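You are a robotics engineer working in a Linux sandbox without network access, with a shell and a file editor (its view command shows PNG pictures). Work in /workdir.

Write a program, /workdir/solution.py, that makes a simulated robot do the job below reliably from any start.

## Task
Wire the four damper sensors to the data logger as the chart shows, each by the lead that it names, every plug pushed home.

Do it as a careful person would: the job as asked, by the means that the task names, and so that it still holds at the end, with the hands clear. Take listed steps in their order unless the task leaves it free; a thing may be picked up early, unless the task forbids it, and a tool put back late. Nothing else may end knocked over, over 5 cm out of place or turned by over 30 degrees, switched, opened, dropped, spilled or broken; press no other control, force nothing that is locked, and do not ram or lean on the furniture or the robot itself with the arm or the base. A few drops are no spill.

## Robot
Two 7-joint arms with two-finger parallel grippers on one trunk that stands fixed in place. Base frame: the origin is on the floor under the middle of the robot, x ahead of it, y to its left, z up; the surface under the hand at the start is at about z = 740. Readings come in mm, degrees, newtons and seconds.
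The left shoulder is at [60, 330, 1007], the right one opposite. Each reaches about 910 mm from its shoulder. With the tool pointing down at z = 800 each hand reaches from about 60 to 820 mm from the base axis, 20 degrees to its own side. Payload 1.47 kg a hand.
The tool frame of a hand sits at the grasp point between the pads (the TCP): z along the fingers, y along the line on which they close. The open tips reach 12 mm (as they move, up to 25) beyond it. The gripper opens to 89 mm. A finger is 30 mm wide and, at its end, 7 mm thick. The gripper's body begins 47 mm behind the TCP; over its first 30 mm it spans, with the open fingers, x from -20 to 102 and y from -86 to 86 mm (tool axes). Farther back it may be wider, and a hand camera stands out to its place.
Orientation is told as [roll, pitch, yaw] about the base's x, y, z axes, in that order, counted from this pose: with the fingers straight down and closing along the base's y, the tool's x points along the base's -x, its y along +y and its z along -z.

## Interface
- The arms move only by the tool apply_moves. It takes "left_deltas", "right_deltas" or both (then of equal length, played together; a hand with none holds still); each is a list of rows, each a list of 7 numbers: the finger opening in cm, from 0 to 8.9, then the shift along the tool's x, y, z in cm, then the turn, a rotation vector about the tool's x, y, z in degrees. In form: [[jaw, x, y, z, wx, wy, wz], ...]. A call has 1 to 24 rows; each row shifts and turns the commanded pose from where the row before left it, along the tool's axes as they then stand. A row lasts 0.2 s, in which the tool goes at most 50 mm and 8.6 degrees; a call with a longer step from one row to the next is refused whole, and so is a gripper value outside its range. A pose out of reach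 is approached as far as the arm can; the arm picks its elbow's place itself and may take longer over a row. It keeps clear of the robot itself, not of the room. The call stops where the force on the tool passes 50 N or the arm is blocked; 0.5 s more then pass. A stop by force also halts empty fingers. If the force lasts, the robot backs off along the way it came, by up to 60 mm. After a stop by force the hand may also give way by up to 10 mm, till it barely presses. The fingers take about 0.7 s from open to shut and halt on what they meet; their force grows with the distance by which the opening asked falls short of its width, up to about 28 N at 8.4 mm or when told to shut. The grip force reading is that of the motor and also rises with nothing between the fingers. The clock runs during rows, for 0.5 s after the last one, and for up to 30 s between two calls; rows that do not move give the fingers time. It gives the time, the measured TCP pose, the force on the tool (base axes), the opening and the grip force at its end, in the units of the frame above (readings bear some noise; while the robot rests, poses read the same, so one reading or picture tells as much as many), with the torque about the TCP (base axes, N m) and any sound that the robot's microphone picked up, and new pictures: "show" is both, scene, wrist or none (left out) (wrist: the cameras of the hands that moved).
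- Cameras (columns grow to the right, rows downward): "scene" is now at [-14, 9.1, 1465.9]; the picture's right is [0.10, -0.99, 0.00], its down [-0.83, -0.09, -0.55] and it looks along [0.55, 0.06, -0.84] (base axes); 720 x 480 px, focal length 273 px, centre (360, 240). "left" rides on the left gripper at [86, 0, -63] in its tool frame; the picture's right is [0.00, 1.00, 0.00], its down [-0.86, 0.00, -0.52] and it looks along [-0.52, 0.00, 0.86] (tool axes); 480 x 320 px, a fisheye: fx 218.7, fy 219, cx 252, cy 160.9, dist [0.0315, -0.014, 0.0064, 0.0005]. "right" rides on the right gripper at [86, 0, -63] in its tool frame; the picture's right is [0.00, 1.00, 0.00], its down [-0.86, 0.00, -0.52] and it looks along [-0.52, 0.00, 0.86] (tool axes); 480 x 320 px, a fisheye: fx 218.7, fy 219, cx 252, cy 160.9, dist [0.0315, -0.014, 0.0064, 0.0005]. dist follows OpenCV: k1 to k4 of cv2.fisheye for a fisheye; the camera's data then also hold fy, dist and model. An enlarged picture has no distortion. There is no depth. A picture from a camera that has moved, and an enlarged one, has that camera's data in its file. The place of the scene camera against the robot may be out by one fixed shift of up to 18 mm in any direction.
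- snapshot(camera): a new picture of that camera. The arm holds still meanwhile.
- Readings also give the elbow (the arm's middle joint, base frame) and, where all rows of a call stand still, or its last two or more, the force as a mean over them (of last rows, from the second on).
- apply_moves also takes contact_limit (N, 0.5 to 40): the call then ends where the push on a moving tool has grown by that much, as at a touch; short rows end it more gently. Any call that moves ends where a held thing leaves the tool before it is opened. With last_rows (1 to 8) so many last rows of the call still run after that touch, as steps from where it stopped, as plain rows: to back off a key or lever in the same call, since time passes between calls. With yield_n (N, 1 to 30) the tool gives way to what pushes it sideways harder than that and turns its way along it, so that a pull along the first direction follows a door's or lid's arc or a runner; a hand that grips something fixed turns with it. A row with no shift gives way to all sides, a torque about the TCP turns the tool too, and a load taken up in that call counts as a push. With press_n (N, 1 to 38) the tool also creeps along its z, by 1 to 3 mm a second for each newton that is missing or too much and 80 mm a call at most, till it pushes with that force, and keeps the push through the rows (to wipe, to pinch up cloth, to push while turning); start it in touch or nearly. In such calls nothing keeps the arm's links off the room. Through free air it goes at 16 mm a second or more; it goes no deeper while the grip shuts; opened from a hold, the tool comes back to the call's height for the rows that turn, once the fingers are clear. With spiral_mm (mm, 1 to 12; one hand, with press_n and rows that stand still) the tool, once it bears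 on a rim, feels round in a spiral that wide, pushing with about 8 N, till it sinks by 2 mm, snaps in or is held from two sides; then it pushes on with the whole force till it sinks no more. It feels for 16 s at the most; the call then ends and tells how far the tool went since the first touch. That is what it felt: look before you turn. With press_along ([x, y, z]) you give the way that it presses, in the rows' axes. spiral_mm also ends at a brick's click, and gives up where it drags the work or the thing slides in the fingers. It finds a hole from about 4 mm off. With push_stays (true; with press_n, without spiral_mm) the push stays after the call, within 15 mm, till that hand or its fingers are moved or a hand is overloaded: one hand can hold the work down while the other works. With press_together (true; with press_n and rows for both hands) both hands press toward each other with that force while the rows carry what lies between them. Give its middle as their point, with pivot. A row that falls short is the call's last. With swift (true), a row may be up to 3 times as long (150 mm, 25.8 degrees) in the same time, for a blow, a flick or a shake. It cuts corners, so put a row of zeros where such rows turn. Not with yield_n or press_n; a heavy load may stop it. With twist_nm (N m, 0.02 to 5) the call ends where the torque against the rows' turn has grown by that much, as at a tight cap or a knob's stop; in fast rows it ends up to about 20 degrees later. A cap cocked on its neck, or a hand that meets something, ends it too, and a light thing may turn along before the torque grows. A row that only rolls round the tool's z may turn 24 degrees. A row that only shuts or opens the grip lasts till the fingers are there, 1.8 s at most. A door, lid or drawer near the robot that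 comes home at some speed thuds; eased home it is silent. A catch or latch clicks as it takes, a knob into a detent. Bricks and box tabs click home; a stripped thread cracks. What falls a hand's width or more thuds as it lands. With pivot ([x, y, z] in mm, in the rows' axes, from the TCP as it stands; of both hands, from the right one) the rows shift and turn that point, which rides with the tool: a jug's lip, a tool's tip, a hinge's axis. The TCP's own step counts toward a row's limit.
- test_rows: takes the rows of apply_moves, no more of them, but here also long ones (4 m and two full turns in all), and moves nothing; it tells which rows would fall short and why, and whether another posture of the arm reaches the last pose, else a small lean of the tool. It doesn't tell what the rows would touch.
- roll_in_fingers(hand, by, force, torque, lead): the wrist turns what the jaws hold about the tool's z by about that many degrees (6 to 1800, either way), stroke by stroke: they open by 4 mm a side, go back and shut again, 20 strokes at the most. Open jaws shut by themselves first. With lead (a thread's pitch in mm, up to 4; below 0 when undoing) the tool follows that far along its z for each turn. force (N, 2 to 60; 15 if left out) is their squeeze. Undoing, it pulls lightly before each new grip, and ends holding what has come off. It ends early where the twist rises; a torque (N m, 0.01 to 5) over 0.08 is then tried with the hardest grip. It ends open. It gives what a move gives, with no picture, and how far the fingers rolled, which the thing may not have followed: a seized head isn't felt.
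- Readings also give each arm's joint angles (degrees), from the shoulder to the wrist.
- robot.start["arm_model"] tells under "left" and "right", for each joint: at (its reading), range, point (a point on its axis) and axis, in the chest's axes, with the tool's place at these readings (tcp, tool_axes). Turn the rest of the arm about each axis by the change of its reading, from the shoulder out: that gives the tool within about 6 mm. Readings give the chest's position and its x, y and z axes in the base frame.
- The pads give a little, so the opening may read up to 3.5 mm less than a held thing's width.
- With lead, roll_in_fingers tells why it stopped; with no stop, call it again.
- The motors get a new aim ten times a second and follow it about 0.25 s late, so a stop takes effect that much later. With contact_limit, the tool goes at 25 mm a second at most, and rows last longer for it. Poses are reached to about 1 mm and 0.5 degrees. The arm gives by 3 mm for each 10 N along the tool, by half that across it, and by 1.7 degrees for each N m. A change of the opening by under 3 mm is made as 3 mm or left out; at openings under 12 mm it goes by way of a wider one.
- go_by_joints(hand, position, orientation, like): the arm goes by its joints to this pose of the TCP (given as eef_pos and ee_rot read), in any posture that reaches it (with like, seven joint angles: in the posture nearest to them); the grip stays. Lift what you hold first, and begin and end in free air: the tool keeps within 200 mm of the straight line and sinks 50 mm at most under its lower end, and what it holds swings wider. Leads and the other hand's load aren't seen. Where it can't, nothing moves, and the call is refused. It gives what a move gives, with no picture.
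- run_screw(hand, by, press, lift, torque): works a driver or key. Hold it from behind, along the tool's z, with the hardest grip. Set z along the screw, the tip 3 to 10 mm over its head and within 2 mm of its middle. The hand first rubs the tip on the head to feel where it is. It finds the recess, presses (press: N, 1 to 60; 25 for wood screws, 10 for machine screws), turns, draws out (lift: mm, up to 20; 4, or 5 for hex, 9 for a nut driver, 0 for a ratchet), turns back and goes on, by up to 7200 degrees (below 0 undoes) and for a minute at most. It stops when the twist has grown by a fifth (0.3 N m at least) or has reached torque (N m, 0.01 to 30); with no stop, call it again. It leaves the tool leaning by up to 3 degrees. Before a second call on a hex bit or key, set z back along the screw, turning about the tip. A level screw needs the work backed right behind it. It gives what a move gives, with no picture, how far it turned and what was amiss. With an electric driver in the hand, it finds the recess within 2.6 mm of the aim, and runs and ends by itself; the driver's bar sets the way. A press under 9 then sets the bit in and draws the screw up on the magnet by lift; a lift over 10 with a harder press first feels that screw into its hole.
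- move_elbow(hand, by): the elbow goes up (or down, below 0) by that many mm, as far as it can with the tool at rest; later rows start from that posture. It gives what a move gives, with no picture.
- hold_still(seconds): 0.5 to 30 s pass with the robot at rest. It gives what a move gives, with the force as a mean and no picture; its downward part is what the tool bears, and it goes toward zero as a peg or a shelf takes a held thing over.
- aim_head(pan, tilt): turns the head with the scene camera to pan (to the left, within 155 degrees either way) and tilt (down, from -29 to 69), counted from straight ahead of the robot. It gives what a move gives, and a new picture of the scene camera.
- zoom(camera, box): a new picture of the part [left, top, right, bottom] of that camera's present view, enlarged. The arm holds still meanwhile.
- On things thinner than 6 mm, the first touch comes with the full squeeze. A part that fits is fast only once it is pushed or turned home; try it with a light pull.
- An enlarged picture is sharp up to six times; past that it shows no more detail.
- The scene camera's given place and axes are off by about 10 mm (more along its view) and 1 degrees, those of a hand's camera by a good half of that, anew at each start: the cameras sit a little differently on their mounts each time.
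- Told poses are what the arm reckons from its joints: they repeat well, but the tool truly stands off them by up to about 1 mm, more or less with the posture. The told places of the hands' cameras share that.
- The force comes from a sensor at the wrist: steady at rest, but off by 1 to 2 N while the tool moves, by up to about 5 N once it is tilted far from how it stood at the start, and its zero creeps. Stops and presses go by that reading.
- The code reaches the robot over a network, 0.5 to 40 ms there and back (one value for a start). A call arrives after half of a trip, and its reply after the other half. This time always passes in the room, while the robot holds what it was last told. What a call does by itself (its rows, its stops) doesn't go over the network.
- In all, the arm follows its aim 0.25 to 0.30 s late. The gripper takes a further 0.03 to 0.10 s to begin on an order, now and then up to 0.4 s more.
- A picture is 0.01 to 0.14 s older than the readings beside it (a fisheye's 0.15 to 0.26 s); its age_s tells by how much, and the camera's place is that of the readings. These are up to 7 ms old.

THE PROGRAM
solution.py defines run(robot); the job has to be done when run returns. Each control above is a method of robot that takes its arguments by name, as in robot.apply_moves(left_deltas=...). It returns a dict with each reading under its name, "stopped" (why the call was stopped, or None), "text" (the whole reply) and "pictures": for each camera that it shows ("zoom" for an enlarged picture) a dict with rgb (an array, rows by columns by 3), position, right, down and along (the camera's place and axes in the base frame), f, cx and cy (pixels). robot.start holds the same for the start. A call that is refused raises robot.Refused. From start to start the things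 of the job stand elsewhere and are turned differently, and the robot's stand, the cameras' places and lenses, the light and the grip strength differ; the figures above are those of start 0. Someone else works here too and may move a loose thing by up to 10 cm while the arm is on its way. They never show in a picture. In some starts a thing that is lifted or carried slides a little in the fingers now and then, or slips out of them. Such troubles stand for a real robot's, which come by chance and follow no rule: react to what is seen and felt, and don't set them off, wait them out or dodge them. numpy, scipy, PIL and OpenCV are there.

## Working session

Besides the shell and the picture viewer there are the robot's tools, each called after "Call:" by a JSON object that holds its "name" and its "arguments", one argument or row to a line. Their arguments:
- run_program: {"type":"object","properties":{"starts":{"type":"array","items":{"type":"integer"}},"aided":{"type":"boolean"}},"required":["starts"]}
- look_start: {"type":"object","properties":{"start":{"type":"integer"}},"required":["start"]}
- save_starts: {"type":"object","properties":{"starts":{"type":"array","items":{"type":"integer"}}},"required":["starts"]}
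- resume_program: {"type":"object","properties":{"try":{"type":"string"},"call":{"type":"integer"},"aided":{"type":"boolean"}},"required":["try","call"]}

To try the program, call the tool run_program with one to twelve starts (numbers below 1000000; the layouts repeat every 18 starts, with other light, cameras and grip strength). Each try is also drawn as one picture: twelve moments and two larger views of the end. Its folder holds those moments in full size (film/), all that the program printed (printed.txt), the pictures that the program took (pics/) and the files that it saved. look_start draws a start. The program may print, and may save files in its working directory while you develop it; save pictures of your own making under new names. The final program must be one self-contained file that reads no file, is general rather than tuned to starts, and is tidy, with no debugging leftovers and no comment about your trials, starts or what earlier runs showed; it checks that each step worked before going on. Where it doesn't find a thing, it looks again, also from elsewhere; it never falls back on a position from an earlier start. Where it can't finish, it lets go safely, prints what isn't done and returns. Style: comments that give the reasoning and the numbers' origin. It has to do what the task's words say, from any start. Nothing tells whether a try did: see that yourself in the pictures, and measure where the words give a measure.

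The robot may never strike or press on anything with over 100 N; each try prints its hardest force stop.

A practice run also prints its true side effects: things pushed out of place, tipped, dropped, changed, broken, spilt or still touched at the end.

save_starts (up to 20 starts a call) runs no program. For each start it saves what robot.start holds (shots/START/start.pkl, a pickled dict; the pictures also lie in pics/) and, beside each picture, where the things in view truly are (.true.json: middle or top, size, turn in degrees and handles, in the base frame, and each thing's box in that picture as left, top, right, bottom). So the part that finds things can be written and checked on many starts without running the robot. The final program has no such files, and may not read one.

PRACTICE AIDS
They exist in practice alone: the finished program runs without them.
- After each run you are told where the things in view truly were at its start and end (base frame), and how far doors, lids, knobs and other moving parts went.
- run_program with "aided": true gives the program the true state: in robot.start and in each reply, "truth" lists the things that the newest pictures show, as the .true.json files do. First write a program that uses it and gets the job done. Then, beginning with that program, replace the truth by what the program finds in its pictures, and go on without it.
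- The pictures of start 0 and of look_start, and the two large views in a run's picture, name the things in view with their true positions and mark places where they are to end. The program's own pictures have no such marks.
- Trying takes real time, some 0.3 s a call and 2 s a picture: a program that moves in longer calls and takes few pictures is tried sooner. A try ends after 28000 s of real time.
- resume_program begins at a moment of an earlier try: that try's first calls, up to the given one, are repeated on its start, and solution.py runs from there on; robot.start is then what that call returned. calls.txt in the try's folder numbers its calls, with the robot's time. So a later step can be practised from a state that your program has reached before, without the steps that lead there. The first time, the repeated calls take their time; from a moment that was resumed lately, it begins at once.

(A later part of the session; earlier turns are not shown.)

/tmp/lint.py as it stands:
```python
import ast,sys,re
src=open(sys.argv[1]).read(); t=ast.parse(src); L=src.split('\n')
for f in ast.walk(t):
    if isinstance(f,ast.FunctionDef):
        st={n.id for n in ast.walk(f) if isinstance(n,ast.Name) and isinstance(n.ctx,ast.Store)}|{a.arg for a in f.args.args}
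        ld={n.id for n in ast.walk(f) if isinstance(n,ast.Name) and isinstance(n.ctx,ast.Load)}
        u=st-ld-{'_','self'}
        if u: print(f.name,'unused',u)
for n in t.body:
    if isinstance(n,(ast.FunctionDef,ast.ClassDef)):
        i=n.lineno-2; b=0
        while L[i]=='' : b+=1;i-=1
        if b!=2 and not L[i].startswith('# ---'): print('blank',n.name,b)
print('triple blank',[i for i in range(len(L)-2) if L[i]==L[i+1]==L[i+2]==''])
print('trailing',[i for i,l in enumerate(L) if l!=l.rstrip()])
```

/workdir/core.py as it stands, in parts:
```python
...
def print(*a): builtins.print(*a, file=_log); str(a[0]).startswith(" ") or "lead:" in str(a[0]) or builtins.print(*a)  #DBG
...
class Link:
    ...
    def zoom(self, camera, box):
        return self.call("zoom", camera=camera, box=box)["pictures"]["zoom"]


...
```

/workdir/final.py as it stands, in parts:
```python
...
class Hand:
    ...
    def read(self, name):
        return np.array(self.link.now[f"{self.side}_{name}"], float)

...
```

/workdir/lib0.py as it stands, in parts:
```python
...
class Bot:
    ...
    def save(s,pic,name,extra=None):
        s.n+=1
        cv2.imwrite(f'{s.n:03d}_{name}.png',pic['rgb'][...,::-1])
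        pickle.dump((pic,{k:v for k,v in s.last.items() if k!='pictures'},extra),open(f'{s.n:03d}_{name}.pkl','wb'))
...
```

```bash
cd /workdir && cp final.py solution.py && grep -n -B28 -A14 "STOP" runs/035_start94/log.txt | cut -c1-220
```

```text
20-      loose red [519.1 276.7 747.8] d 90 yaw 102 pitch -0.6 
21-  t 32.9 entered [] home []
22-      costs [('r', 4, 18), ('r', 7, 843), ('y', 0, 1174), ('y', 3, 305), ('g', 2, -194), ('g', 6, -189), ('b', 1, -194), ('b', 5, 16)]
23-  step green 2 cramped
24-      seen [('g', 1.08)]
25-      seen [('g', 1.09)]
26-      stereo 1.09 green [581.8 360.9 748.9] d 28 yaw 87 pitch -2.7 
27-    slide 48 touch 0.7
28-      seen [('g', 1.1)]
29-      seen [('g', 1.08)]
30-      stereo 1.10 green [538.9 361.5 746.7] d 70 yaw 95 pitch -2.5 
31-      reposture left [-149.2   67.6  152.1  142.4  -26.3  101.4 -120.8] [ 249.8  419.1 1050.2]
32-      seen [('r', 0.96), ('r', 0.97), ('y', 1.03), ('y', 0.96), ('g', 1.0), ('g', 1.0), ('b', 0.99), ('b', 0.98)]
33-      loose yellow [ 579.6 -344.5  748.6] d 28 yaw -80 pitch -0.9 
34-      loose green [ 557.3 -174.4  747.6] d 51 yaw -103 pitch -0.3 
35-      loose green [539.8 360.3 747.3] d 70 yaw 93 pitch 1.0 
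36-      loose blue [582.  182.1 747.4] d 27 yaw 80 pitch 0.5 
37-      loose blue [ 523.5 -352.7  747.4] d 84 yaw -87 pitch -1.0 
38-      loose red [ 507.5 -252.2  747.4] d 100 yaw -89 pitch 0.1 
39-      loose yellow [487.8 188.  747.2] d 121 yaw 97 pitch 0.8 
40-      loose red [519.2 276.9 747.7] d 90 yaw 102 pitch -0.3 
41-  t 63.7 entered [] home []
42-      costs [('r', 4, 17), ('r', 7, 850), ('y', 0, 724), ('y', 3, 305), ('g', 2, 863), ('g', 6, -189), ('b', 1, -194), ('b', 5, 16)]
43-  step blue 1 cramped
44-      seen [('b', 1.05)]
45-      seen [('b', 1.06)]
46-      stereo 1.02 blue [579.6 180.1 751.6] d 29 yaw 82 pitch -0.7 
47-    slide 54 touch 0.2
48:      STOP apply_moves stopped in row 4 (left hand): the force on the tool passed its limit at 50 N (the readings are from after the 
49-      seen [('y', 0.96), ('b', 0.97)]
50-      seen [('b', 1.02)]
51-      stereo 1.04 blue [578.1 180.6 749. ] d 31 yaw 82 pitch 0.4 
52-    slide 56 touch 0.3
53-      seen [('y', 1.02), ('b', 1.05)]
54-      seen [('y', 1.07), ('b', 1.05)]
55-      stereo 1.02 blue [530.5 184.4 748.3] d 78 yaw 94 pitch 0.9 
56-      seen [('r', 0.99), ('r', 0.97), ('y', 1.02), ('y', 0.97), ('g', 1.01), ('g', 0.97), ('b', 0.55), ('b', -0.16), ('b', 0.98), ('b', 0.98)]
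57-      loose yellow [ 580.  -345.1  748.2] d 28 yaw -81 pitch -2.9 
58-      loose green [ 558.  -172.5  747.8] d 50 yaw -95 pitch 1.0 
59-      loose red [518.2 281.  747.8] d 91 yaw 88 pitch -0.2 
60-      loose blue [ 523.  -352.5  748.1] d 85 yaw -88 pitch -2.5 
61-      loose blue [530.5 186.7 747.8] d 78 yaw 94 pitch 0.4 
62-      loose yellow [487.8 187.9 747.3] d 121 yaw 97 pitch 0.6 
```

```bash
cd /workdir && sed -n 44,66p runs/035_start94/calls.txt; ls runs/035_start94/pics | sed -n 1,80p | tr '\n' ' '; cat > solution.py <<'EOF'
def run(robot):
    print(robot.start["text"][:2500])
    r = robot.snapshot(camera="left")
    r = robot.zoom(camera="scene", box=[200, 150, 440, 310])
EOF
```

```text
44 59.0 s apply_moves
45 63.7 s go_by_joints
46 63.8 s zoom
47 63.8 s zoom
48 68.5 s apply_moves
49 68.5 s zoom
50 70.0 s apply_moves
51 70.1 s zoom
52 72.4 s apply_moves
53 75.5 s apply_moves
54 76.6 s apply_moves
55 77.6 s apply_moves
56 79.1 s apply_moves
57 79.2 s zoom
58 80.8 s apply_moves
59 80.8 s zoom
60 82.8 s apply_moves
61 86.0 s apply_moves
62 90.9 s apply_moves
63 91.9 s apply_moves
64 93.4 s apply_moves
65 93.5 s zoom
66 95.1 s apply_moves
000_left.json 000_left.png 000_right.json 000_right.png 000_scene.json 000_scene.png 001_left.json 001_left.png 002_right.json 002_right.png 005_scene.json 005_scene.png 006_zoom.json 006_zoom.png 007_zoom.json 007_zoom.png 008_zoom.json 008_zoom.png 009_zoom.json 009_zoom.png 010_zoom.json 010_zoom.png 013_zoom.json 013_zoom.png 015_zoom.json 015_zoom.png 017_zoom.json 017_zoom.png 019_zoom.json 019_zoom.png 023_zoom.json 023_zoom.png 025_zoom.json 025_zoom.png 027_zoom.json 027_zoom.png 030_zoom.json 030_zoom.png 032_zoom.json 032_zoom.png 033_zoom.json 033_zoom.png 036_zoom.json 036_zoom.png 038_zoom.json 038_zoom.png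 046_zoom.json 046_zoom.png 048_zoom.json 048_zoom.png 054_zoom.json 054_zoom.png 055_zoom.json 055_zoom.png 057_zoom.json 057_zoom.png 060_zoom.json 060_zoom.png 067_zoom.json 067_zoom.png 070_zoom.json 070_zoom.png 078_zoom.json 078_zoom.png 080_zoom.json 080_zoom.png 083_zoom.json 083_zoom.png 084_zoom.json 084_zoom.png 087_zoom.json 087_zoom.png 089_zoom.json 089_zoom.png 097_zoom.json 097_zoom.png 099_zoom.json 099_zoom.png 101_zoom.json 101_zoom.png 
```

Call:
{"name": "resume_program", "arguments": {
  "try": "035_start94",
  "call": 54
}}

```text
start 94: the program ran to its end; ended at 81 s after 2 calls; force stops 1, the hardest at 50 N; side effects: dl blue lead a is still touched; picture: runs/036_start94/film.png
truly, at the start (base frame, mm): yellow lead middle [533.0, -78.0, 744.0]; yellow plug middle [489.0, 186.0, 747.0], turned -54.0 degrees; yellow plug middle [583.0, -341.0, 747.0], turned -81.0 degrees; blue lead middle [543.0, -83.0, 743.0]; blue plug middle [582.0, 182.0, 748.0], turned -98.0 degrees; blue plug middle [527.0, -350.0, 747.0], turned -93.0 degrees; green lead middle [575.0, 94.0, 743.0]; green plug middle [583.0, 362.0, 747.0], turned -100.0 degrees; green plug middle [560.0, -175.0, 747.0], turned -103.0 degrees; red lead middle [525.0, 13.0, 743.0]; red plug middle [520.0, 277.0, 747.0], turned -80.0 degrees; red plug middle [511.0, -252.0, 747.0], turned -96.0 degrees
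truly, at the end (base frame, mm): yellow lead middle [533.0, -78.0, 744.0]; yellow plug middle [489.0, 186.0, 747.0], turned -54.0 degrees; yellow plug middle [583.0, -341.0, 747.0], turned -81.0 degrees; blue lead middle [539.0, -83.0, 743.0]; blue plug middle [547.0, 183.0, 748.0], turned -66.0 degrees; blue plug middle [527.0, -350.0, 747.0], turned -98.0 degrees; green lead middle [557.0, 94.0, 743.0]; green plug middle [539.0, 361.0, 748.0], turned -143.0 degrees; green plug middle [560.0, -174.0, 747.0], turned -41.0 degrees; red lead middle [523.0, 13.0, 743.0]; red plug middle [519.0, 278.0, 747.0], turned -78.0 degrees; red plug middle [511.0, -252.0, 747.0], turned -95.0 degrees; wiring chart middle [896.0, 17.0, 923.0], turned -87.0 degrees
time_s: 80.6
left_eef_pos: [530.9, 176.2, 780.1]
left_ee_rot: [-0.1, -0.3, -0.3]
left_contact_force: [1.1, 0.2, 3.3]
left_ft_torque: [-0.02, -0.09, 0.01]
left_gripper_width: 0.0
left_finger_force: 10.2
left_joint angles: [29.7, 22.0, -11.7, 122.9, 7.5, 35.5, -167.6]
left_elbow: [202.1, 261.1, 1259.0]
right_eef_pos: [250.0, -420.3, 1049.8]
right_ee_rot: [-0.3, -0.1, -44.7]
right_contact_force: [0.0, 0.0, 0.0]
right_ft_torque: [-0.01, -0.01, 0.0]
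right_gripper_width: 60.0
right_finger_force: 0.0
right_joint angles: [35.0, -69.5, -29.3, 142.0, -28.3, 103.3, -118.4]
right_elbow: [-137.0, -499.0, 1153.0]
left joints allow a turn about the tool's z of: [50.0, -360.0]
chest position: [0.0, -0.1, 1006.9]
chest axes: [[1.0, 0.0, 0.0], [0.0, 1.0, 0.0], [0.0, 0.0, 1.0]]
head pan, tilt: [0.0, 50.0]
stops so far: 1, the hardest at 50 N
```

```bash
cd /workdir && cat > solution.py <<'EOF'
import numpy as np
def run(robot):
    s = robot.start
    print("start", s.get("stopped"), s["time_s"], s["left_eef_pos"], s["left_contact_force"], s["left_joint angles"], s["text"][-120:])
    r = robot.snapshot(camera="left")
    r = robot.zoom(camera="scene", box=[220, 170, 400, 290])
    r = robot.apply_moves(left_deltas=[[0, 0.257, 0, 0, 0, 0, 0]] * 21, press_n=3)
    print(r["text"][:300], r["text"][-200:])
    print(r["left_joint angles"], r["left_ft_torque"], r.get("heard"))
    r = robot.snapshot(camera="left")
EOF
```

```text
(no output)
```

Call:
{"name": "resume_program", "arguments": {
  "try": "035_start94",
  "call": 53
}}

```text
start 94: the program ran to its end; ended at 80 s after 4 calls; force stops 1, the hardest at 50 N; side effects: dl blue lead a is still touched; picture: runs/037_start94/film.png
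truly, at the start (base frame, mm): yellow lead middle [533.0, -78.0, 744.0]; yellow plug middle [489.0, 186.0, 747.0], turned -54.0 degrees; yellow plug middle [583.0, -341.0, 747.0], turned -81.0 degrees; blue lead middle [543.0, -83.0, 743.0]; blue plug middle [582.0, 182.0, 748.0], turned -98.0 degrees; blue plug middle [527.0, -350.0, 747.0], turned -93.0 degrees; green lead middle [575.0, 94.0, 743.0]; green plug middle [583.0, 362.0, 747.0], turned -100.0 degrees; green plug middle [560.0, -175.0, 747.0], turned -103.0 degrees; red lead middle [525.0, 13.0, 743.0]; red plug middle [520.0, 277.0, 747.0], turned -80.0 degrees; red plug middle [511.0, -252.0, 747.0], turned -96.0 degrees
truly, at the end (base frame, mm): yellow lead middle [533.0, -78.0, 744.0]; yellow plug middle [489.0, 186.0, 747.0], turned -53.0 degrees; yellow plug middle [583.0, -341.0, 747.0], turned -81.0 degrees; blue lead middle [535.0, -82.0, 743.0]; blue plug middle [534.0, 185.0, 748.0], turned -56.0 degrees; blue plug middle [527.0, -350.0, 747.0], turned -104.0 degrees; green lead middle [548.0, 95.0, 743.0]; green plug middle [539.0, 362.0, 747.0], turned -91.0 degrees; green plug middle [561.0, -173.0, 747.0], turned 18.0 degrees; red lead middle [518.0, 14.0, 743.0]; red plug middle [518.0, 281.0, 747.0], turned -79.0 degrees; red plug middle [511.0, -254.0, 747.0], turned -96.0 degrees; wiring chart middle [896.0, 17.0, 923.0], turned -87.0 degrees
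start stopped in row 12 (left hand): the force on the tool passed its limit at 50 N (the readings are from after the stop); the commanded pose is now the measured one 75.1 [585.5, 176.2, 780.5] [0.3, 0.0, 0.4] [27.6, 29.9, -12.2, 110.0, 9.2, 40.8, -170.1]  on the tool passed its limit at 50 N (the readings are from after the stop); the commanded pose is now the measured one
time_s: 79.9
left_eef_pos: [531.2, 176.5, 780.5]
left_ee_rot: [-0.1, -0.4, -0.2]
left_contact_force: [0.4, -0.5, 1.8]
left_ft_torque: [-0.01, 0.04, 0.0]
left_gripper_width: 0.0
left_finger_force: 0.0
left_joint angles: [29.8, 21.9, -11.8, 123.0, 7.5, 35.4, -167.5]
left_elbow: [202.2, 261.2, 1260.1]
 tool's z of: [50.0, -360.0]
chest position: [-0.1, -0.1, 1006.9]
chest axes: [[1.0, 0.0, 0.0001], [0.0, 1.0, 0.0], [-0.0001, 0.0, 1.0]]
head pan, tilt: [0.0, 50.0]
stops so far: 1, the hardest at 50 N
[29.8, 21.9, -11.8, 123.0, 7.5, 35.4, -167.5] [-0.01, 0.04, 0.0] None
```

```bash
cd /workdir && ls runs/037_start94/pics && python3 -c "
from PIL import Image
import glob
fs=sorted(glob.glob('runs/037_start94/pics/*left.png')+glob.glob('runs/037_start94/pics/*zoom.png'))
print(fs)
ims=[Image.open(f).convert('RGB') for f in fs[-3:]]
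W=sum(i.width for i in ims);H=max(i.height for i in ims)
o=Image.new('RGB',(W,H));x=0
for i in ims:o.paste(i,(x,0));x+=i.width
o.save('/tmp/m94.png')"
cat > solution.py <<'EOF'
import numpy as np
def run(robot):
    s = robot.start
    print("start", s.get("stopped"), s["time_s"], s["left_eef_pos"], s["left_contact_force"])
    z = s["left_eef_pos"][2]
    r = robot.apply_moves(left_deltas=[[0, 0, 0, (z - 792) / 80, 0, 0, 0]] * 8, contact_limit=3)
    print(r["stopped"], r["left_eef_pos"], r["left_contact_force"], r["left_ft_torque"])
    for k in range(15):
        r = robot.apply_moves(left_deltas=[[0, 0, 0, 0.1, 0, 0, 0]])
        print(r["stopped"], r["left_eef_pos"], r["left_contact_force"], r["left_ft_torque"], r["left_finger_force"], r.get("heard"))
        if r["stopped"] or r["left_contact_force"][2] > 10: break
EOF
```

```text
066_left.json
066_left.png
067_zoom.json
067_zoom.png
069_left.json
069_left.png
['runs/037_start94/pics/066_left.png', 'runs/037_start94/pics/067_zoom.png', 'runs/037_start94/pics/069_left.png']
```

View /tmp/m94.png

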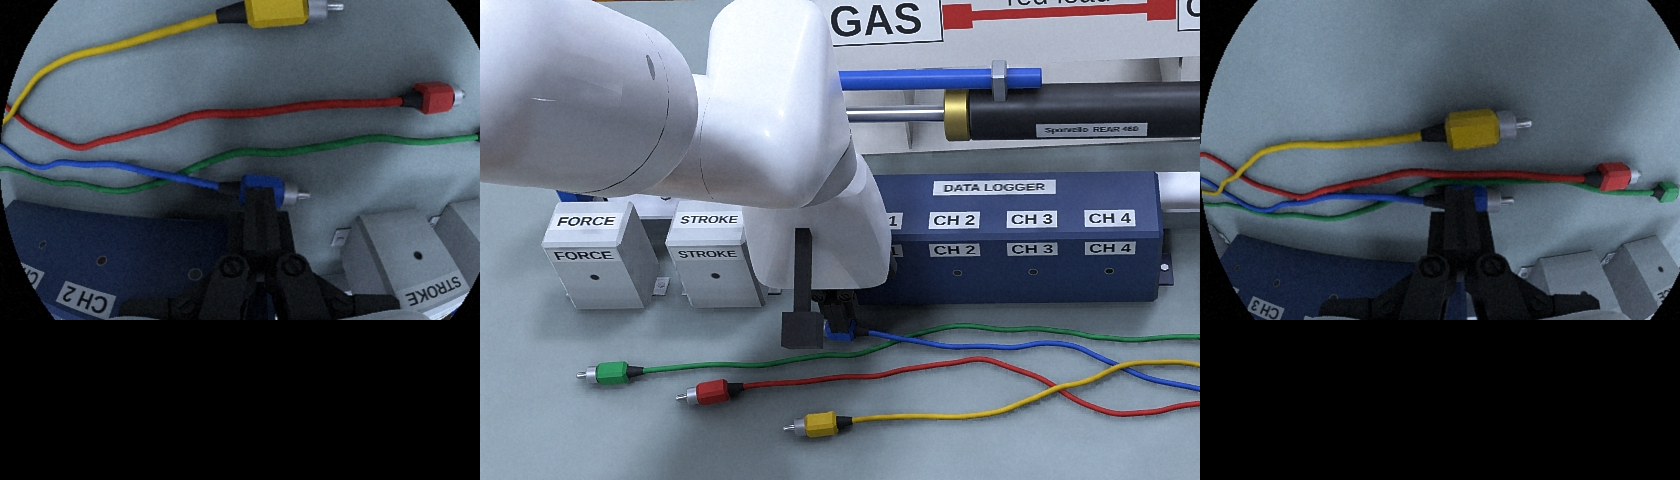

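Call:
{"name": "resume_program", "arguments": {
  "try": "035_start94",
  "call": 52
}}

```text
start 94: the program ran to its end; ended at 86 s after 16 calls; force stops 0; side effects: dl blue lead a is still touched; picture: runs/038_start94/film.png
truly, at the start (base frame, mm): yellow lead middle [533.0, -78.0, 744.0]; yellow plug middle [489.0, 186.0, 747.0], turned -54.0 degrees; yellow plug middle [583.0, -341.0, 747.0], turned -81.0 degrees; blue lead middle [543.0, -83.0, 743.0]; blue plug middle [582.0, 182.0, 748.0], turned -98.0 degrees; blue plug middle [527.0, -350.0, 747.0], turned -93.0 degrees; green lead middle [575.0, 94.0, 743.0]; green plug middle [583.0, 362.0, 747.0], turned -100.0 degrees; green plug middle [560.0, -175.0, 747.0], turned -103.0 degrees; red lead middle [525.0, 13.0, 743.0]; red plug middle [520.0, 277.0, 747.0], turned -80.0 degrees; red plug middle [511.0, -252.0, 747.0], turned -96.0 degrees
truly, at the end (base frame, mm): yellow lead middle [533.0, -78.0, 744.0]; yellow plug middle [489.0, 186.0, 747.0], turned -54.0 degrees; yellow plug middle [583.0, -341.0, 747.0], turned -81.0 degrees; blue lead middle [543.0, -83.0, 743.0]; blue plug middle [582.0, 182.0, 747.0], turned -157.0 degrees; blue plug middle [527.0, -350.0, 747.0], turned -97.0 degrees; green lead middle [568.0, 94.0, 743.0]; green plug middle [539.0, 362.0, 747.0], turned -127.0 degrees; green plug middle [560.0, -174.0, 747.0], turned -85.0 degrees; red lead middle [525.0, 13.0, 743.0]; red plug middle [520.0, 277.0, 747.0], turned -80.0 degrees; red plug middle [511.0, -252.0, 747.0], turned -96.0 degrees; wiring chart middle [896.0, 17.0, 923.0], turned -87.0 degrees
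start None 72.1 [585.5, 177.4, 821.9] [0.0, 0.0, 0.2]
None [585.5, 177.2, 792.2] [-0.1, 0.2, 0.2] [-0.02, -0.02, 0.0]
None [585.9, 177.3, 791.3] [0.0, 0.0, 0.1] [0.0, 0.01, 0.0] 22.6 None
None [585.6, 177.2, 790.4] [-0.1, 0.0, 0.3] [0.0, -0.01, 0.0] 23.0 None
None [585.8, 177.2, 789.1] [-0.1, -0.1, 0.3] [0.01, -0.01, 0.0] 22.5 None
None [585.7, 177.2, 789.1] [-0.1, -0.1, 0.2] [0.01, -0.01, 0.01] 22.6 None
None [585.6, 177.3, 787.1] [0.0, -0.1, 0.2] [0.02, 0.01, 0.0] 23.1 None
None [585.6, 177.1, 786.2] [0.0, 0.0, 0.2] [0.0, 0.0, 0.0] 22.5 None
None [585.5, 177.1, 786.2] [0.1, 0.0, 0.3] [0.0, 0.02, 0.0] 22.6 None
None [585.9, 177.3, 784.1] [-0.1, 0.1, 0.0] [-0.02, -0.03, 0.0] 22.6 None
None [585.7, 177.4, 783.2] [0.0, -0.1, 0.2] [0.02, 0.0, 0.0] 22.7 None
None [585.6, 177.4, 783.2] [0.0, 0.0, 0.2] [0.0, 0.0, 0.0] 23.0 None
None [585.7, 177.3, 781.0] [-0.1, -0.1, 0.2] [0.01, -0.01, 0.0] 22.8 None
None [585.9, 177.3, 780.3] [-0.2, -0.4, 0.8] [-0.05, 0.01, 0.0] 22.3 None
None [585.9, 177.1, 780.1] [-0.5, -0.2, 2.4] [0.01, 0.02, 0.0] 22.1 None
None [585.9, 177.1, 780.1] [-1.3, -1.0, 4.6] [0.0, 0.1, 0.02] 21.6 None
None [585.9, 177.1, 780.1] [-2.4, -0.8, 6.6] [0.01, 0.12, 0.01] 22.5 None
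```

```bash
cd /workdir && cat > solution.py <<'EOF'
import numpy as np
def run(robot):
    r = robot.start
    def go(z, pace, **kw):
        nonlocal r
        d = r["left_eef_pos"][2] - z
        n = int(np.ceil(abs(d) / pace))
        rows = [[0, 0, 0, d / n / 10, 0, 0, 0]] * n
        for k in range(0, n, 24):
            r = robot.apply_moves(left_deltas=rows[k:k + 24], **kw)
            if r["stopped"]: break
    for pace in (4, 4, 4, 4, 4, 4, 3.3, 3.3, 3.3, 2, 2, 2, 2, 2, 2, 1, 1, 1):
        go(775, pace, contact_limit=3)
        print(pace, r["left_eef_pos"], r["left_contact_force"], r["left_finger_force"], str(r["stopped"])[:150])
        go(800 + np.random.rand() * 20, 20)
EOF
```

```text
(no output)
```

Call:
{"name": "resume_program", "arguments": {
  "try": "035_start94",
  "call": 52
}}

```text
start 94: the program ran to its end; ended at 158 s after 38 calls; force stops 0; side effects: none; picture: runs/039_start94/film.png
truly, at the start (base frame, mm): yellow lead middle [533.0, -78.0, 744.0]; yellow plug middle [489.0, 186.0, 747.0], turned -54.0 degrees; yellow plug middle [583.0, -341.0, 747.0], turned -81.0 degrees; blue lead middle [543.0, -83.0, 743.0]; blue plug middle [582.0, 182.0, 748.0], turned -98.0 degrees; blue plug middle [527.0, -350.0, 747.0], turned -93.0 degrees; green lead middle [575.0, 94.0, 743.0]; green plug middle [583.0, 362.0, 747.0], turned -100.0 degrees; green plug middle [560.0, -175.0, 747.0], turned -103.0 degrees; red lead middle [525.0, 13.0, 743.0]; red plug middle [520.0, 277.0, 747.0], turned -80.0 degrees; red plug middle [511.0, -252.0, 747.0], turned -96.0 degrees
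truly, at the end (base frame, mm): yellow lead middle [533.0, -78.0, 744.0]; yellow plug middle [489.0, 186.0, 747.0], turned -50.0 degrees; yellow plug middle [583.0, -341.0, 747.0], turned -81.0 degrees; blue lead middle [543.0, -83.0, 743.0]; blue plug middle [583.0, 182.0, 748.0], turned -100.0 degrees; blue plug middle [527.0, -350.0, 747.0], turned -99.0 degrees; green lead middle [568.0, 94.0, 743.0]; green plug middle [539.0, 362.0, 747.0], turned -113.0 degrees; green plug middle [560.0, -174.0, 747.0], turned -84.0 degrees; red lead middle [525.0, 13.0, 743.0]; red plug middle [520.0, 277.0, 747.0], turned -80.0 degrees; red plug middle [511.0, -252.0, 747.0], turned -96.0 degrees; wiring chart middle [896.0, 17.0, 923.0], turned -87.0 degrees
eft hand): the force on the tool changed by as much as was asked; the commanded pose now lies on the row's line, as far along as t
3.3 [586.1, 176.9, 780.4] [-0.1, 0.1, 0.7] 22.6 stopped in row 10 (left hand): the force on the tool changed by as much as was asked; the commanded pose now lies on the row's line, as far along as t
3.3 [586.7, 177.4, 780.3] [-0.3, -0.3, 1.0] 22.8 stopped in row 13 (left hand): the force on the tool changed by as much as was asked; the commanded pose now lies on the row's line, as far along as t
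3.3 [586.0, 177.3, 780.3] [-0.3, -0.1, 0.8] 22.5 stopped in row 9 (left hand): the force on the tool changed by as much as was asked; the commanded pose now lies on the row's line, as far along as th
2 [586.6, 177.3, 780.5] [0.0, -0.1, 0.9] 22.1 stopped in row 21 (left hand): the force on the tool changed by as much as was asked; the commanded pose now lies on the row's line, as far along as t
2 [586.4, 177.2, 780.4] [-0.2, -0.2, 1.0] 22.2 stopped in row 14 (left hand): the force on the tool changed by as much as was asked; the commanded pose now lies on the row's line, as far along as t
2 [586.5, 177.4, 780.3] [0.2, 0.1, 0.9] 22.9 stopped in row 15 (left hand): the force on the tool changed by as much as was asked; the commanded pose now lies on the row's line, as far along as t
2 [586.5, 177.0, 780.5] [0.0, 0.2, 0.9] 22.8 stopped in row 20 (left hand): the force on the tool changed by as much as was asked; the commanded pose now lies on the row's line, as far along as t
2 [586.3, 177.4, 780.3] [-0.1, 0.0, 1.1] 22.3 stopped in row 22 (left hand): the force on the tool changed by as much as was asked; the commanded pose now lies on the row's line, as far along as t
2 [586.1, 177.2, 780.6] [0.0, 0.1, 1.1] 22.8 stopped in row 13 (left hand): the force on the tool changed by as much as was asked; the commanded pose now lies on the row's line, as far along as t
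1 [586.5, 177.2, 780.5] [0.1, 0.1, 1.0] 22.6 stopped in row 24 (left hand): the force on the tool changed by as much as was asked; the commanded pose now lies on the row's line, as far along as t
1 [586.4, 177.1, 780.4] [0.1, -0.2, 1.2] 22.6 stopped in row 3 (left hand): the force on the tool changed by as much as was asked; the commanded pose now lies on the row's line, as far along as th
1 [586.6, 177.0, 780.5] [0.3, -0.1, 0.9] 22.8 stopped in row 11 (left hand): the force on the tool changed by as much as was asked; the commanded pose now lies on the row's line, as far along as t
```

```bash
cd /workdir && grep -n -B3 -A8 "def note" src/*.py | cut -c1-140; which pycodestyle flake8 pyflakes; python3 - <<'EOF'
import re
t=open('/workdir/final.py').read()
for m in re.finditer(r'\n\n\n +\S', t): print("double blank before line", t[:m.end()].count('\n')+1)
for m in re.finditer(r'\n\n\n\n', t): print("triple blank", t[:m.end()].count('\n')+1)
for m in re.finditer(r' +\n', t): print("trailing", t[:m.end()].count('\n'))
EOF
grep -n -i -E "start [0-9]|trial|\brun[s]?\b|earlier|debug|truth|open\(" final.py | cut -c1-170
```

```text
src/f_job.py-116-            hand.park()
src/f_job.py-117-        return self.wanted(found)
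src/f_job.py-118-
src/f_job.py:119:    def note(self, text, plug):  #DBG
src/f_job.py-120-        T = [t for t in self.link.truth if t["name"] == plug.colour + " plug"]  #DBG
src/f_job.py-121-        t = min(T, key=lambda t: np.linalg.norm(t["centre"] - plug.middle)) if T else None  #DBG
src/f_job.py-122-        err = "err %s tilt %s" % ((plug.middle - t["centre"]).round(1), t.get("tilt")) if T else ""  #DBG
src/f_job.py-123-        print("      %s %s" % (text, plug.colour), plug.middle.round(1), "d %.0f yaw %.0f pitch %.1f" % (-self.rig.depth(pl
src/f_job.py-124-
src/f_job.py-125-    # ---- choosing what to do next
src/f_job.py-126-
src/f_job.py-127-    def lack_of_room(self, grasp):
double blank before line 1083
1100:            # It is slid out first, unless it would run into a plug that can go before.
1185:        some 0.6 of the way; the stroke ends before the fingers run off it.
1342:        run well ahead of it, and is steered by what is measured.  The pin meets
1500:def run(robot):which: no pycodestyle in (/usr/local/sbin:/usr/local/bin:/usr/sbin:/usr/bin:/sbin:/bin)
which: no flake8 in (/usr/local/sbin:/usr/local/bin:/usr/sbin:/usr/bin:/sbin:/bin)
which: no pyflakes in (/usr/local/sbin:/usr/local/bin:/usr/sbin:/usr/bin:/sbin:/bin)
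```

```bash
cd /workdir && cp final.py final_034.py && sed -i '118s/^$/    #DBG/' src/f_job.py && ./build.sh && grep -v '#DBG' core.py > final.py && python3 /tmp/lint.py final.py; python3 names.py final.py; diff final_034.py final.py; cp final.py solution.py && python3 -m py_compile solution.py && md5sum solution.py
```

```text
triple blank []
trailing []
undefined set()
unknown attrs {'setter', 'LOOKS'}
unused ['run']
1082d1081
< 
c6a52598e4671e8ffcb5ed40e1adee80  solution.py
```

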